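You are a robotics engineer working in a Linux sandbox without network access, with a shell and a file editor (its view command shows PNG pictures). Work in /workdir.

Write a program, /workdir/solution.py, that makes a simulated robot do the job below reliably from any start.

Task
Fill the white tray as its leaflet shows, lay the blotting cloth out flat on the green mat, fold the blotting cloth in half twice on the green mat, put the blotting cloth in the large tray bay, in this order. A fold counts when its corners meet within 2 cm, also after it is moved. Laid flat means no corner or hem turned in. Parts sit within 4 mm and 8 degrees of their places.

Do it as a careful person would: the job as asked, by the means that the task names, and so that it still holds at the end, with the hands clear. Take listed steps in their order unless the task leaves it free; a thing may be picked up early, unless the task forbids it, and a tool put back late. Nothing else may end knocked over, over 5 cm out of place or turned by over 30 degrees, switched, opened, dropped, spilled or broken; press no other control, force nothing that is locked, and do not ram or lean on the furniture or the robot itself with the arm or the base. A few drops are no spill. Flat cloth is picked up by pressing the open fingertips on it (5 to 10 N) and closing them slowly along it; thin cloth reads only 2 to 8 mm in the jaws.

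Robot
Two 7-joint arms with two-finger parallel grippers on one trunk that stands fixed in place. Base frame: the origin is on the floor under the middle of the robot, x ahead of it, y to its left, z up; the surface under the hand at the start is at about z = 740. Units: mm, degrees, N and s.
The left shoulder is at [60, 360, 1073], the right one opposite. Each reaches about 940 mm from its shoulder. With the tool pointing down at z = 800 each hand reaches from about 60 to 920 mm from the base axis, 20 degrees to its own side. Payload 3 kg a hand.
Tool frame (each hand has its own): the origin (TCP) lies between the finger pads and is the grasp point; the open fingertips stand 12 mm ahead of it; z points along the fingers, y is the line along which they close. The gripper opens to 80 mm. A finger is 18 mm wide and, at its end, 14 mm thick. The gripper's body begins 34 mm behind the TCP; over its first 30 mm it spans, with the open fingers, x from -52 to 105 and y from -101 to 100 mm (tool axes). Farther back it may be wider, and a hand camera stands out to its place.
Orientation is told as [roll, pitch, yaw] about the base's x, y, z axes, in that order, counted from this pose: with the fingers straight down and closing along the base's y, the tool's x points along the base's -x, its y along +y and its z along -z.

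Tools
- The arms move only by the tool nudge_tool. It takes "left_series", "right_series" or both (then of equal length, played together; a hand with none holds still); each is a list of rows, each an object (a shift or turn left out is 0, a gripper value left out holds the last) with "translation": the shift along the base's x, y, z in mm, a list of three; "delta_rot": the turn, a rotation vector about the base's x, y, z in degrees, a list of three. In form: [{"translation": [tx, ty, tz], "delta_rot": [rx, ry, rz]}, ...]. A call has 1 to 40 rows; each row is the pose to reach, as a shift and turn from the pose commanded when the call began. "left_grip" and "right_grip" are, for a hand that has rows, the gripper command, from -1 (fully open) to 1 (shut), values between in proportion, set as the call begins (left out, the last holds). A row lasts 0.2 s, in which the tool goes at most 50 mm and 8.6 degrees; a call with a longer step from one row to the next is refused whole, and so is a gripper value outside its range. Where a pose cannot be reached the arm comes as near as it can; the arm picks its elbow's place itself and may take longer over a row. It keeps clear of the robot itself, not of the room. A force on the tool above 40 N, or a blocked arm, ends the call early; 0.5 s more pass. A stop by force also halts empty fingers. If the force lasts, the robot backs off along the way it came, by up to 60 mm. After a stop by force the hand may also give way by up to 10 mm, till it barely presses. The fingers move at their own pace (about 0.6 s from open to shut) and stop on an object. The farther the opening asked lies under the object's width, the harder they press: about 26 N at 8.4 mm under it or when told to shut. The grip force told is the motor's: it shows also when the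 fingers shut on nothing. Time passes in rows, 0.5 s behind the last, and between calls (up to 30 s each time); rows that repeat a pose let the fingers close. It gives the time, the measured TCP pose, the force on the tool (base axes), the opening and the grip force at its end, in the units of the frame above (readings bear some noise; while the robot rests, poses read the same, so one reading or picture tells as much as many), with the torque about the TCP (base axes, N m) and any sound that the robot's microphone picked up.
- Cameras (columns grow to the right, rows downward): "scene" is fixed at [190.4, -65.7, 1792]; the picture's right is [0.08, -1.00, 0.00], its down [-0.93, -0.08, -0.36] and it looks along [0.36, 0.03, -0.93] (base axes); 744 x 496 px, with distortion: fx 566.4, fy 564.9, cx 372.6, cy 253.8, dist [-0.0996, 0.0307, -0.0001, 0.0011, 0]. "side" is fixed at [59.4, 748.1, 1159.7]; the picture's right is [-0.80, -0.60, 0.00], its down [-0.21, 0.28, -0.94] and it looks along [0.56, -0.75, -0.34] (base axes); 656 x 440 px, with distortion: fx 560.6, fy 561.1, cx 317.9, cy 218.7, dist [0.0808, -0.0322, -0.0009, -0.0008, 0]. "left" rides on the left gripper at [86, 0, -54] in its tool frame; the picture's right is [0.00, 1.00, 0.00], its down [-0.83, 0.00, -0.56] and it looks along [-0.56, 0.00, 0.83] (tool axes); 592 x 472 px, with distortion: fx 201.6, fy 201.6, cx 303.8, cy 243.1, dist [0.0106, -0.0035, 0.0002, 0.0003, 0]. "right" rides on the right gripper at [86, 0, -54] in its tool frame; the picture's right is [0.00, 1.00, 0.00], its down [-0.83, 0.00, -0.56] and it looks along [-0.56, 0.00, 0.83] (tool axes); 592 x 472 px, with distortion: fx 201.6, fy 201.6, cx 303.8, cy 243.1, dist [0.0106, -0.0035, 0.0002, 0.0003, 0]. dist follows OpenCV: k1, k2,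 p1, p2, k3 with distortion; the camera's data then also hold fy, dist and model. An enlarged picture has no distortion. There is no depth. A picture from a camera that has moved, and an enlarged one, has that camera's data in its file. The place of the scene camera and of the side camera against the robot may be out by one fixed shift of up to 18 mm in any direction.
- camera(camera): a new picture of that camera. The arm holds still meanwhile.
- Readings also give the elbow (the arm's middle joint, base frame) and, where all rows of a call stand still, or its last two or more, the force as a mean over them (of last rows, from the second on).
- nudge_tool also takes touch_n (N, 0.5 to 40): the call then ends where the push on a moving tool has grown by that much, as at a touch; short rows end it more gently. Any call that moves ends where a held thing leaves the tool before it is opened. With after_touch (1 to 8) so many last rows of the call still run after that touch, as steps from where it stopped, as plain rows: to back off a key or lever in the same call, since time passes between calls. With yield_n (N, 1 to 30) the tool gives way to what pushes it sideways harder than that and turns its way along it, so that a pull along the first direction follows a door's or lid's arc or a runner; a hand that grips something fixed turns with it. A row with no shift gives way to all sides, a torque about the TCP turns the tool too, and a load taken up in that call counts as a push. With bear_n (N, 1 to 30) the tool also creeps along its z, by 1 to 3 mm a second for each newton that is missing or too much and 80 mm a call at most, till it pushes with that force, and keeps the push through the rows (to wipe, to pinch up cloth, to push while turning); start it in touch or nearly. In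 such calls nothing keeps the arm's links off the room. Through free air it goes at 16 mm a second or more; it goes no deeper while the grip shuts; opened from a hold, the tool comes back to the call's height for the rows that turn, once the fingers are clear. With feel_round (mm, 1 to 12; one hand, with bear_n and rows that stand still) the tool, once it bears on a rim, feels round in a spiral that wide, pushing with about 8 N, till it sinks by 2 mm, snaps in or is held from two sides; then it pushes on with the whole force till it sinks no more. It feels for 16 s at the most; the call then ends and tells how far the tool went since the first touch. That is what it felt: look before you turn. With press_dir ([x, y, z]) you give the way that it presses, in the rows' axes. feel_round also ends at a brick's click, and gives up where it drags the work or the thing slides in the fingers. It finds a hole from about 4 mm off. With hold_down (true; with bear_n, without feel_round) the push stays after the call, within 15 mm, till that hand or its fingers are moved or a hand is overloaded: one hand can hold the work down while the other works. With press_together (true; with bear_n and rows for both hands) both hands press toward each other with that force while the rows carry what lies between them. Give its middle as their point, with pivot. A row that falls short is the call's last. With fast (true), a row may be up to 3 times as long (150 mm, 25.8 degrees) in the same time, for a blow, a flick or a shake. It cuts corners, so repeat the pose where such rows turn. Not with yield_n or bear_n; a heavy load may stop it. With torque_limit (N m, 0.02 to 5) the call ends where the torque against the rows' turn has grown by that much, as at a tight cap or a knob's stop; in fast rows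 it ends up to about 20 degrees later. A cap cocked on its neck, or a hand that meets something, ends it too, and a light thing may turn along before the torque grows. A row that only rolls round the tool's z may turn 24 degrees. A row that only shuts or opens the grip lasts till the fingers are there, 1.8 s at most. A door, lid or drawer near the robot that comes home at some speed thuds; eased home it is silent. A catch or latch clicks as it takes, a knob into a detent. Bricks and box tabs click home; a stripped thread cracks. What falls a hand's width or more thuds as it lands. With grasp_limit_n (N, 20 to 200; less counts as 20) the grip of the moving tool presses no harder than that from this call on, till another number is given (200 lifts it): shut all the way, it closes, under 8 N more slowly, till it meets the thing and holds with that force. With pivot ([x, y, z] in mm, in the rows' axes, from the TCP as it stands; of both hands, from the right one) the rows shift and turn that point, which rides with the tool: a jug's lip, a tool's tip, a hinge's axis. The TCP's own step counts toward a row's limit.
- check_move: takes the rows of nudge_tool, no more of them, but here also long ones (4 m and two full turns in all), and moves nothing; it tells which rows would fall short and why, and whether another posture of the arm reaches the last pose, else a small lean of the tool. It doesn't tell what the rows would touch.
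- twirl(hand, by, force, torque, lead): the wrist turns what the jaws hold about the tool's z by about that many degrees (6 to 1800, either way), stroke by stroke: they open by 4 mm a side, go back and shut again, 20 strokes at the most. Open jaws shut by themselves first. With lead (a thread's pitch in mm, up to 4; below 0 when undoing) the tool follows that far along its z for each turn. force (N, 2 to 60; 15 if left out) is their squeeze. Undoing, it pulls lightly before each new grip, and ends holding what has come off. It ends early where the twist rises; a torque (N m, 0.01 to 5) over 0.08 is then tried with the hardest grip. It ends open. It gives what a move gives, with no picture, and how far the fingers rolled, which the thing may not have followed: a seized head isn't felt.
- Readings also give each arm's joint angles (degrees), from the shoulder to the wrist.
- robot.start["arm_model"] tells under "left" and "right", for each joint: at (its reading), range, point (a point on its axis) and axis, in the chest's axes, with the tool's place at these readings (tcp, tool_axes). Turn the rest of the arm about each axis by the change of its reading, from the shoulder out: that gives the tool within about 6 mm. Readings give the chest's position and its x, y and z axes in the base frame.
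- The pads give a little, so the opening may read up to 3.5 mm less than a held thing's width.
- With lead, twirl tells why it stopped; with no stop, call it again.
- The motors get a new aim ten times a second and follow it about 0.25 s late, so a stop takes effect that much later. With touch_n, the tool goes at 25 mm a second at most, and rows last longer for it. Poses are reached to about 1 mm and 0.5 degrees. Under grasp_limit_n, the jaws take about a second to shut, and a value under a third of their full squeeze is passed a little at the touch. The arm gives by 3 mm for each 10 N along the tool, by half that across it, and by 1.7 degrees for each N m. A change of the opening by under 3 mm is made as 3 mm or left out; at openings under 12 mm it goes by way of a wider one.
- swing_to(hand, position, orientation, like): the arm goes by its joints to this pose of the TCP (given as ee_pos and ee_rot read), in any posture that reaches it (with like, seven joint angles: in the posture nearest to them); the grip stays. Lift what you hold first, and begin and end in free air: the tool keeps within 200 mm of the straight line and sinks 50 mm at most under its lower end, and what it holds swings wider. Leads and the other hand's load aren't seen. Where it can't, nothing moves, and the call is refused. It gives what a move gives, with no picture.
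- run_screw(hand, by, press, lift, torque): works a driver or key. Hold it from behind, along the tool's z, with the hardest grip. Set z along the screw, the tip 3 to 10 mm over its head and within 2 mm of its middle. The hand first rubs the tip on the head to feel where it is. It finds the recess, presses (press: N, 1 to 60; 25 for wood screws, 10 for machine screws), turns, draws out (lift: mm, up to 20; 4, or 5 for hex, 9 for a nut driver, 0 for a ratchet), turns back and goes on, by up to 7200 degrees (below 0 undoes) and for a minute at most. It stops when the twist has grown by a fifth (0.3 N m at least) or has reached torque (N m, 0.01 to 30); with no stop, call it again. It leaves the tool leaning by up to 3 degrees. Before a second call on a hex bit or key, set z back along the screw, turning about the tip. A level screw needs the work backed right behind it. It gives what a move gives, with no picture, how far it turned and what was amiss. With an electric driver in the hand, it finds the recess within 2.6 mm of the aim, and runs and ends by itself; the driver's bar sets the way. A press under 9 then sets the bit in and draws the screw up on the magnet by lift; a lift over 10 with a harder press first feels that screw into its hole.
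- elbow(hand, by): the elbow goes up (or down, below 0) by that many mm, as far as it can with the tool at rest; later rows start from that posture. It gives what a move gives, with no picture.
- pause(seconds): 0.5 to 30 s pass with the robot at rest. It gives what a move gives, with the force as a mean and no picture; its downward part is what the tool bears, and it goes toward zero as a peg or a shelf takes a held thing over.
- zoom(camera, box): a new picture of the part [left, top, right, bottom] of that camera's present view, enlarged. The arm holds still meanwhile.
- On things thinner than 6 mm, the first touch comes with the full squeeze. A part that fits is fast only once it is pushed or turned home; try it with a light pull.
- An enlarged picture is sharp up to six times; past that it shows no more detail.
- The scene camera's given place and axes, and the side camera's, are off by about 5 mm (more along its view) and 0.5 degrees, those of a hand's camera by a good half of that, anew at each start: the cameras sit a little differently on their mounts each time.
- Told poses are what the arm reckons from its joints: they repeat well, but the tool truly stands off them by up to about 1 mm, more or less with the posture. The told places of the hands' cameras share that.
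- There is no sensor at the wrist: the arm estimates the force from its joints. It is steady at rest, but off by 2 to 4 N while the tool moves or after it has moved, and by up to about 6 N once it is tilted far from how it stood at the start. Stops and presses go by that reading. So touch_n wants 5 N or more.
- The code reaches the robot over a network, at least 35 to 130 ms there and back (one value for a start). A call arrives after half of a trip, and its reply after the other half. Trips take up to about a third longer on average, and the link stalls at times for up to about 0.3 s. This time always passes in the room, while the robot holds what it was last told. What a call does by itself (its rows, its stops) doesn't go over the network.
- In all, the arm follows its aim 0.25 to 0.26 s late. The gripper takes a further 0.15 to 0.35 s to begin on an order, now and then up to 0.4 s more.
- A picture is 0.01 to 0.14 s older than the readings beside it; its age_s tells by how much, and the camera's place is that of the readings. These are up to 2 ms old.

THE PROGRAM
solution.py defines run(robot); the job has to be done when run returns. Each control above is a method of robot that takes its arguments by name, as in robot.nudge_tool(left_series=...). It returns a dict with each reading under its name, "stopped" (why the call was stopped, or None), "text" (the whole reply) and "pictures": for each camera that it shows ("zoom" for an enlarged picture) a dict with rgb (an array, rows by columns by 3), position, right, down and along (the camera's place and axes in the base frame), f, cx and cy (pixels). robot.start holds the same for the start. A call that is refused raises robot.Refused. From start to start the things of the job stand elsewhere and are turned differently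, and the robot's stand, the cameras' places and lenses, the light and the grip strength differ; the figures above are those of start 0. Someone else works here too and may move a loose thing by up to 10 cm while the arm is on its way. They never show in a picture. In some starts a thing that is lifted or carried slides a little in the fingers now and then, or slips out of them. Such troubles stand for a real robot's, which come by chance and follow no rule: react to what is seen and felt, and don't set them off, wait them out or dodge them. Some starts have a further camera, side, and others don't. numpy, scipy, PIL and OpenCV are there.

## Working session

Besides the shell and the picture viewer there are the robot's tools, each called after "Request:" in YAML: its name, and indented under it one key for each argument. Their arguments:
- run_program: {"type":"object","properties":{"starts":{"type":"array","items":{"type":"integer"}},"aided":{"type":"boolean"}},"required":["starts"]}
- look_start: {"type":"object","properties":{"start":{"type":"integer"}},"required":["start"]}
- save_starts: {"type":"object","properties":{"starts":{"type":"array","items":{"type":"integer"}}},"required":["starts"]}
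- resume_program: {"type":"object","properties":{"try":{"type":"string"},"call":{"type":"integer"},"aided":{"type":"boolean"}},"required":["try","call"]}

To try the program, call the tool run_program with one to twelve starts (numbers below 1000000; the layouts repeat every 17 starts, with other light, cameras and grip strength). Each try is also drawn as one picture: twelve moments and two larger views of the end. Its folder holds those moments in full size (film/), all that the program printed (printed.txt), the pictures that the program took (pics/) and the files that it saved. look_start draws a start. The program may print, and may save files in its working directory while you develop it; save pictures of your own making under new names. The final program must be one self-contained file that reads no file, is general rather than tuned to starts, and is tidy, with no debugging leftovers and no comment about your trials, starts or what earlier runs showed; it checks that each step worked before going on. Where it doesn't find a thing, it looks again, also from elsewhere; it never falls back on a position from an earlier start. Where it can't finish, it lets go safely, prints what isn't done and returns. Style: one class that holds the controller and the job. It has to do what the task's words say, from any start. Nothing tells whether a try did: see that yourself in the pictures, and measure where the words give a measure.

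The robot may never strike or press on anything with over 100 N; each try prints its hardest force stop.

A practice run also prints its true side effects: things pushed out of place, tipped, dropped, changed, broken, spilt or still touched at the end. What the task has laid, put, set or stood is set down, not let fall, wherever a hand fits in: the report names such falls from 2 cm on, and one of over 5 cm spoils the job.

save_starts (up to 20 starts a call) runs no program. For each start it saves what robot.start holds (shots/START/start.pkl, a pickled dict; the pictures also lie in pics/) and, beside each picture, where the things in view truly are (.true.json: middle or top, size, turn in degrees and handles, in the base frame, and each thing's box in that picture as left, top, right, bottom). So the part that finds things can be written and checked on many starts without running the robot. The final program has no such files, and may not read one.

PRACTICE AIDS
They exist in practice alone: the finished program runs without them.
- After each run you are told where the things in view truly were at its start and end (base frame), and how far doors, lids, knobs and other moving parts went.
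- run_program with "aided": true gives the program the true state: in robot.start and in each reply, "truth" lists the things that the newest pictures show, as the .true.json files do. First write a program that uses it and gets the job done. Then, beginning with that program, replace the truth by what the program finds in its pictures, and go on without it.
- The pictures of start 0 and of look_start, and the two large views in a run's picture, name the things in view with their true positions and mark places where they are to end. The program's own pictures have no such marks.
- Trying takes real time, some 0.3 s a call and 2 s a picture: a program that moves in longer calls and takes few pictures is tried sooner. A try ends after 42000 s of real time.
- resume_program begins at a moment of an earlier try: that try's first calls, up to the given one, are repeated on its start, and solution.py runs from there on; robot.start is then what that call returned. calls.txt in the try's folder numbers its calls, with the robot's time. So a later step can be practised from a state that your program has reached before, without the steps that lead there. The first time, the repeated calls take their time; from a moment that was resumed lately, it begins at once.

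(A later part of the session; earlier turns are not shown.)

View /tmp/a.png

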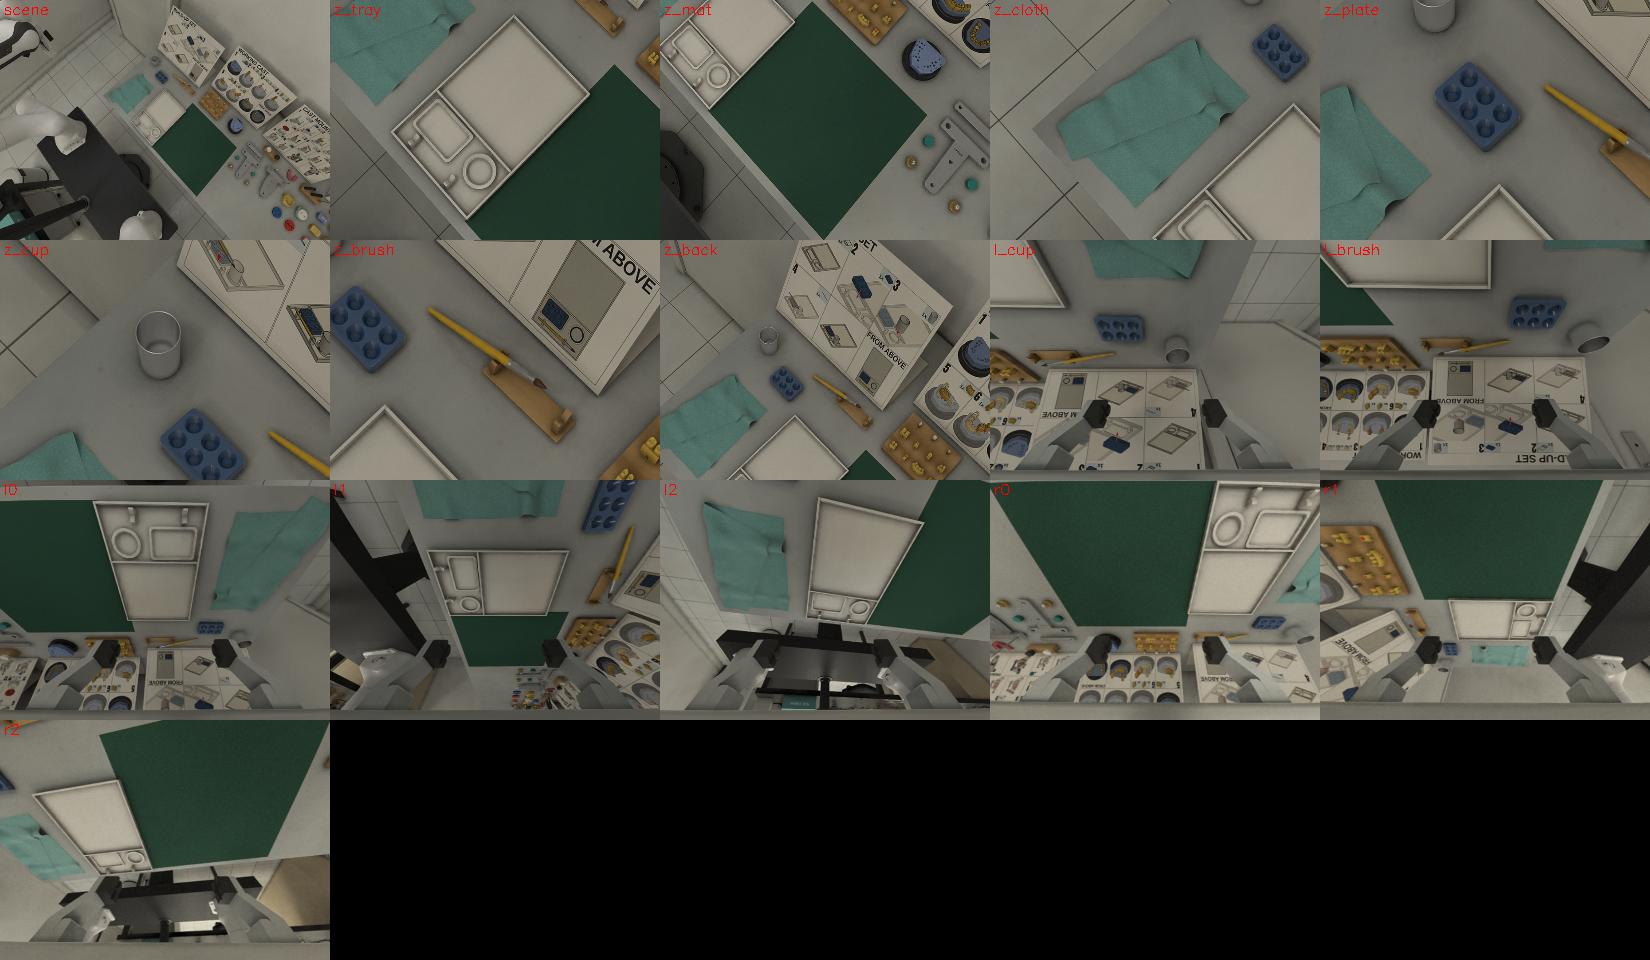

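```bash
cd /workdir && ls dev && wc -l dev/*.py
```

```text
b0.sh
b1.sh
b2.sh
base.py
edge.py
kin.py
last.sh
meas1.py
meas2.py
mont.py
off.py
p0_head.py
p1_shapes.py
p2_motion.py
p5_cloth.py
t_aid.py
t_butt.py
t_cal.py
t_cloth1.py
t_cloth2.py
t_cloth3.py
t_dry.py
t_f2.py
t_fold.py
t_fold2.py
t_head.py
t_head2.py
t_pack.py
t_pinch.py
t_pinch2.py
truth.py
   41 dev/base.py
   35 dev/edge.py
   41 dev/kin.py
   38 dev/meas1.py
   35 dev/meas2.py
   11 dev/mont.py
    7 dev/off.py
   78 dev/p0_head.py
  102 dev/p1_shapes.py
  140 dev/p2_motion.py
  212 dev/p5_cloth.py
   52 dev/t_aid.py
   25 dev/t_butt.py
   18 dev/t_cal.py
   93 dev/t_cloth1.py
   79 dev/t_cloth2.py
  131 dev/t_cloth3.py
   45 dev/t_dry.py
   29 dev/t_f2.py
   28 dev/t_fold.py
   25 dev/t_fold2.py
   17 dev/t_head.py
   36 dev/t_head2.py
   26 dev/t_pack.py
   15 dev/t_pinch.py
   16 dev/t_pinch2.py
    6 dev/truth.py
 1381 total
```

```bash
cd /workdir && cat dev/p0_head.py dev/p1_shapes.py dev/p2_motion.py
```

```text
"""Fill the build-up tray, lay the blotting cloth flat, fold it twice and put it in the tray."""
import cv2
import numpy as np
from scipy.ndimage import map_coordinates
from scipy.optimize import least_squares
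from scipy.spatial.transform import Rotation

# Units: mm, degrees, N. A pose is a pair (position, rotation matrix) in the base frame.
HANDS = ("left", "right")
UP = np.array([0.0, 0.0, 1.0])
DOWN = np.diag([-1.0, 1.0, -1.0])   # tool axes with the fingers straight down
BENCH = 740.0                       # height of the bench top
TIP = 12.3                          # fingertips ahead of the TCP

# Arm: wrist centre behind and beside the TCP, its reach, and the middle of the hand's roll range.
WRIST_BACK, WRIST_SIDE, WRIST_REACH = 207.0, 88.0, 712.0
ROLL_MIDDLE = {"left": -45.0, "right": 45.0}
ROLL_SPAN = 150.0
PARK = {"left": (290.0, 600.0, 1060.0), "right": (290.0, -660.0, 1060.0)}

# Cloth: its side, the jaws' opening for a pinch, and how far from a side edge the pinch is made.
CLOTH, PINCH, PINCH_SIDE = 270.0, 38.0, 14.0


class Unfinished(Exception):
    """A step could not be done."""


def unit(v):
    v = np.asarray(v, float)
    return v / np.linalg.norm(v)


def norm(v):
    return float(np.linalg.norm(v))


def turn(vector):
    """Rotation matrix of a rotation vector in degrees."""
    return Rotation.from_rotvec(np.radians(vector)).as_matrix()


def turn_vector(rot):
    return np.degrees(Rotation.from_matrix(rot).as_rotvec())


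def wrap(angle, period=360.0):
    return (angle + period / 2) % period - period / 2


def heading(v):
    return float(np.degrees(np.arctan2(v[1], v[0])))


def toward(angle):
    return np.array([np.cos(np.radians(angle)), np.sin(np.radians(angle)), 0.0])


def at_height(point, z):
    return np.array([point[0], point[1], z], float)


def ease(t):
    return t * t * (3 - 2 * t)


def tool_rot(yaw, lean=(0.0, 0.0)):
    """Tool axes for a yaw and a lean (degrees by which the fingers point toward +x and +y)."""
    return turn([lean[1], -lean[0], 0.0]) @ turn(UP * yaw) @ DOWN


def yaw_and_lean(rot):
    """Inverse of tool_rot."""
    z = rot[:, 2]
    side = max(np.hypot(z[0], z[1]), 1e-9)
    lean = z[:2] / side * np.degrees(np.arctan2(side, -z[2]))
    return heading(-(turn([lean[1], -lean[0], 0.0]).T @ rot)[:, 0]), lean

def placed(x, y, yaw, z=BENCH):
    """The pose of a thing that stands level."""
    return np.array([x, y, z], float), turn(UP * yaw)


def carry(pose, points):
    """Points of a thing's own frame, in the base frame."""
    return np.asarray(points, float) @ pose[1].T + pose[0]


def local(pose, points):
    return (np.asarray(points, float) - pose[0]) @ pose[1]


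def chain(a, b):
    """Pose b, given in the frame of pose a, in the base frame."""
    return carry(a, b[0]), a[1] @ b[1]


def inverse(pose):
    return -pose[0] @ pose[1], pose[1].T


def line(a, b, step=4.0):
    """Points along a line, each followed by the line's direction."""
    a, b = np.array(a, float), np.array(b, float)
    count = max(2, int(round(norm(b - a) / step)) + 1)
    return np.c_[np.linspace(a, b, count), np.tile(unit(b - a), (count, 1))]


def rectangle(length, width, z, centre=(0.0, 0.0), step=4.0, trim=0.0):
    """A level rectangle, run round anticlockwise."""
    corners = np.array([[-1, -1, 0], [1, -1, 0], [1, 1, 0], [-1, 1, 0]]) * [length / 2, width / 2, 0]
    corners = corners + [*centre, z]
    sides = zip(corners, np.roll(corners, -1, axis=0))
    return np.vstack([line(a + trim * unit(b - a), b - trim * unit(b - a), step) for a, b in sides])


def circle(radius, z, centre=(0.0, 0.0), count=40):
    angle = np.arange(count) * 2 * np.pi / count
    c, s = np.cos(angle), np.sin(angle)
    return np.c_[centre[0] + radius * c, centre[1] + radius * s, 0 * c + z, -s, c, 0 * c]


def hull_points(*outlines):
    return np.vstack(outlines)[:, :3]


# The things in their own frames (origin in the middle of the underside).
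TRAY_SIZE, TRAY_FLOOR, TRAY_WALL = (204.0, 310.0), 4.0, 13.7
POCKET, RING, BAY = (-40.0, -84.0), (58.0, -84.0), (0.0, 54.0)
MAT_SIZE = (390.0, 400.0)
LEAFLET_SLOPE = 0.565
SOLIDS = {
    "tray": hull_points(
        rectangle(204, 310, TRAY_WALL), rectangle(196, 302, TRAY_WALL),
        rectangle(196, 4, TRAY_WALL, (0, -45)), rectangle(98, 68, 8.5, POCKET), circle(30, 10.5, RING),
        *(rectangle(8, 25, z, (u, -134.5)) for u in (-60, 35) for z in (15, 25))),
    "plate": hull_points(*(rectangle(85, 55, z) for z in (5, 15)), rectangle(55, 28, 15)),
    "cup": hull_points(*(circle(22.5 + z / 20, z) for z in (10, 20, 30, 40, 50)), circle(12, 50)),
    "rest": hull_points(rectangle(115, 32, 7),
                        *(rectangle(10, 30, z, (u, 0)) for u in (-47, 47) for z in (15, 25))),
    "brush": hull_points(*(line((-85, y, z), (85, y, z)) for y, z in ((-4, 0), (4, 0), (0, 4), (0, -4)))),
    "leaflet": hull_points(*(line((z * LEAFLET_SLOPE, -210, z), (z * LEAFLET_SLOPE, 210, z), 8)
                             for z in range(0, 265, 8))),
}


def gripper_boxes(opening):
    """The gripper as boxes (low corner, high corner) in its tool frame, for y >= 0; fingers first."""
    half = opening / 2
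    return np.array([
        [[-9, half, -24], [9, half + 14.5, TIP]],
        [[-11, half, -36], [11, half + 26, -24]],
        [[-15, 0, -43], [15, 98, -35]],
        [[-20, 0, -113], [20, 103, -43]],
        [[-56, 0, -86], [-20, 20, -46]],
        [[20, 0, -90], [110, 14, -50]],
        [[-50, 0, -260], [50, 50, -113]]], float)


def clearance(pose, opening, points):
    """Least distance between the gripper and the points; negative where they reach into it."""
    near = local(pose, points)
    near = near[(np.abs(near[:, :2]) < 150).all(axis=1)]
    if not len(near):
        return 40.0
    near[:, 1] = np.abs(near[:, 1])
    boxes = gripper_boxes(opening)
    gaps = np.maximum(boxes[:, None, 0] - near, near - boxes[:, None, 1])
    inside = gaps.max(axis=2)
    return min(40.0, float(np.where(inside < 0, inside, np.linalg.norm(gaps.clip(0), axis=2)).min()))


def lowest(pose, opening):
    """Heights of the fingers' lowest point and of the body's."""
    boxes, up = gripper_boxes(opening), pose[1][2] * [1, 1, 1]
    up[1] = -abs(up[1])
    heights = pose[0][2] + np.minimum(boxes[:, 0] * up, boxes[:, 1] * up).sum(axis=1)
    return heights[0], heights[1:].min()



    # ---------------------------------------------------------------- moving the arms

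    def pose(self, hand):
        """The measured pose of a hand."""
        rot = Rotation.from_euler("xyz", self.state[hand + "_ee_rot"], degrees=True).as_matrix()
        return np.array(self.state[hand + "_ee_pos"], float), rot @ DOWN

    def width(self, hand):
        return float(self.state[hand + "_width"])

    def roll(self, hand, point, yaw):
        """How far a yaw lies from the middle of the wrist's range at that point."""
        return wrap(yaw - heading(point - self.shoulder[hand]) - ROLL_MIDDLE[hand])

    def spare_reach(self, hand, pose):
        """How much farther the arm could stretch at that pose."""
        z = pose[1][:, 2]
        arm = pose[0] - WRIST_BACK * z - self.shoulder[hand]
        along = arm @ z
        return WRIST_REACH - np.hypot(along, norm(arm - along * z) - WRIST_SIDE)

    def reaches(self, hand, pose):
        return (self.spare_reach(hand, pose) > 0
                and abs(self.roll(hand, pose[0], yaw_and_lean(pose[1])[0])) < ROLL_SPAN)

    def leaned(self, hand, point, yaw, lean=(0.0, 0.0), spare=4.0):
        """The pose at that point, leaning outward by no more than the arm's reach demands."""
        out = unit((point - self.shoulder[hand])[:2])
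        for extra in np.arange(0.0, 45.0, 0.5):
            pose = point, tool_rot(yaw, np.asarray(lean) + extra * out)
            if self.spare_reach(hand, pose) > spare:
                break
        return pose

    def between(self, hand, a, b, shares):
        """Poses from a to b, the wrist rolling the way that its range allows."""
        (yaw_a, lean_a), (yaw_b, lean_b) = yaw_and_lean(a[1]), yaw_and_lean(b[1])
        swing = heading(b[0] - self.shoulder[hand]) - heading(a[0] - self.shoulder[hand])
        by = self.roll(hand, b[0], yaw_b) - self.roll(hand, a[0], yaw_a) + swing
        if abs(wrap(by)) < 15:
            by = wrap(by)
        return [(a[0] + s * (b[0] - a[0]), tool_rot(yaw_a + s * by, lean_a + s * (lean_b - lean_a)))
                for s in shares]

    def row_count(self, hand, a, b, step):
        probe = [a] + self.between(hand, a, b, np.arange(1, 9) / 8)
        angle = sum(norm(turn_vector(q[1] @ p[1].T)) for p, q in zip(probe, probe[1:]))
        return int(max(1, np.ceil(norm(b[0] - a[0]) / step), np.ceil(angle / 7.8)))

    def route(self, hand, goals, step):
        """Rows that lead from the commanded pose through the goals."""
        path = [self.aim[hand]]
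        for goal in goals:
            count = self.row_count(hand, path[-1], goal, step)
            path += self.between(hand, path[-1], goal, np.arange(1, count + 1) / count)
        return path[1:]

    def rows(self, hand, path):
        point, rot = self.aim[hand]
        return [{"translation": (p - point).tolist(), "delta_rot": turn_vector(r @ rot.T).tolist()}
                for p, r in path]

    def play(self, paths, opening=None, **options):
        """Run the hands through their paths together. Returns False if they did not get to the end."""
        count = max(len(path) for path in paths.values())
        paths = {h: [self.aim[h]] + path + path[-1:] * (count - len(path)) for h, path in paths.items()}
        fine = {h: [] for h in paths}
        for i in range(count):
            pieces = max(self.row_count(h, p[i], p[i + 1], 49.0) for h, p in paths.items())
            for h, p in paths.items():
                fine[h] += self.between(h, p[i], p[i + 1], np.arange(1, pieces + 1) / pieces)
        if opening is not None:
            options.update({h + "_grip": float(np.clip(1 - opening / 40, -1, 1)) for h in paths})
        total = len(next(iter(fine.values())))
        size = int(np.ceil(total / np.ceil(total / 40)))
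        for first in range(0, total, size):
            part = {h: path[first:first + size] for h, path in fine.items()}
            series = {h + "_series": self.rows(h, path) for h, path in part.items()}
            self.state = self.robot.nudge_tool(**series, **options)
            stopped = self.state["stopped"] is not None
            stopped |= any(norm(self.pose(h)[0] - path[-1][0]) > 14 for h, path in part.items())
            stopped |= "out of reach" in self.state["text"]
            for h, path in part.items():
                self.aim[h] = self.pose(h) if stopped else path[-1]
            if stopped:
                return False
        return True

    def move(self, goals, step=45.0, **options):
        """Move hands straight to a pose, or through a list of poses."""
        paths = {h: self.route(h, g if isinstance(g, list) else [g], step) for h, g in goals.items()}
        return self.play(paths, **options)

    def shift(self, hands, by, step=45.0, **options):
        return self.move({h: (self.aim[h][0] + by, self.aim[h][1]) for h in hands}, step, **options)

    def grip(self, hands, opening, rows=1):
        """Open the jaws to a width, or shut them (0), standing still."""
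        self.play({h: [self.aim[h]] * rows for h in hands}, opening, grasp_limit_n=40)

    def travel(self, goals, height=BENCH + 170, **options):
        """Go up, across and down to the goals."""
        routes = {}
        for hand, goal in goals.items():
            point, rot = self.aim[hand]
            routes[hand] = [goal]
            if goal[0][2] < height:
                routes[hand].insert(0, (self.above(goal[0], height), goal[1]))
            if point[2] < height:
                routes[hand].insert(0, (self.above(point, height), rot))
        return self.move(routes, 48.0, **options)

    @staticmethod
    def above(point, height):
        return at_height(point, height)

    def park(self, hands=HANDS):
        """Take hands out of the scene camera's view of the bench."""
        goals = {}
        for hand in hands:
            point = np.array(PARK[hand])
            if norm(self.aim[hand][0] - point) > 20:
                yaw = heading(point - self.shoulder[hand]) + ROLL_MIDDLE[hand]
                now = self.roll(hand, self.aim[hand][0], yaw_and_lean(self.aim[hand][1])[0])
                goals[hand] = point, tool_rot(yaw + np.clip(now, -70, 70))
        if goals and not self.travel(goals):
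            for hand, goal in goals.items():
                self.raise_elbows([hand])
                self.travel({hand: goal})
        self.raise_elbows(hands)

    def raise_elbows(self, hands=HANDS):
        """Bring elbows that have drifted sideways back up, the tools at rest."""
        for hand in hands:
            point, rot = self.pose(hand)
            side = unit(np.cross(UP, point - WRIST_BACK * rot[:, 2] - self.shoulder[hand]))
            if abs((self.state[hand + "_elbow"] - self.shoulder[hand]) @ side) > 110:
                self.state = self.robot.elbow(hand=hand, by=300)
```

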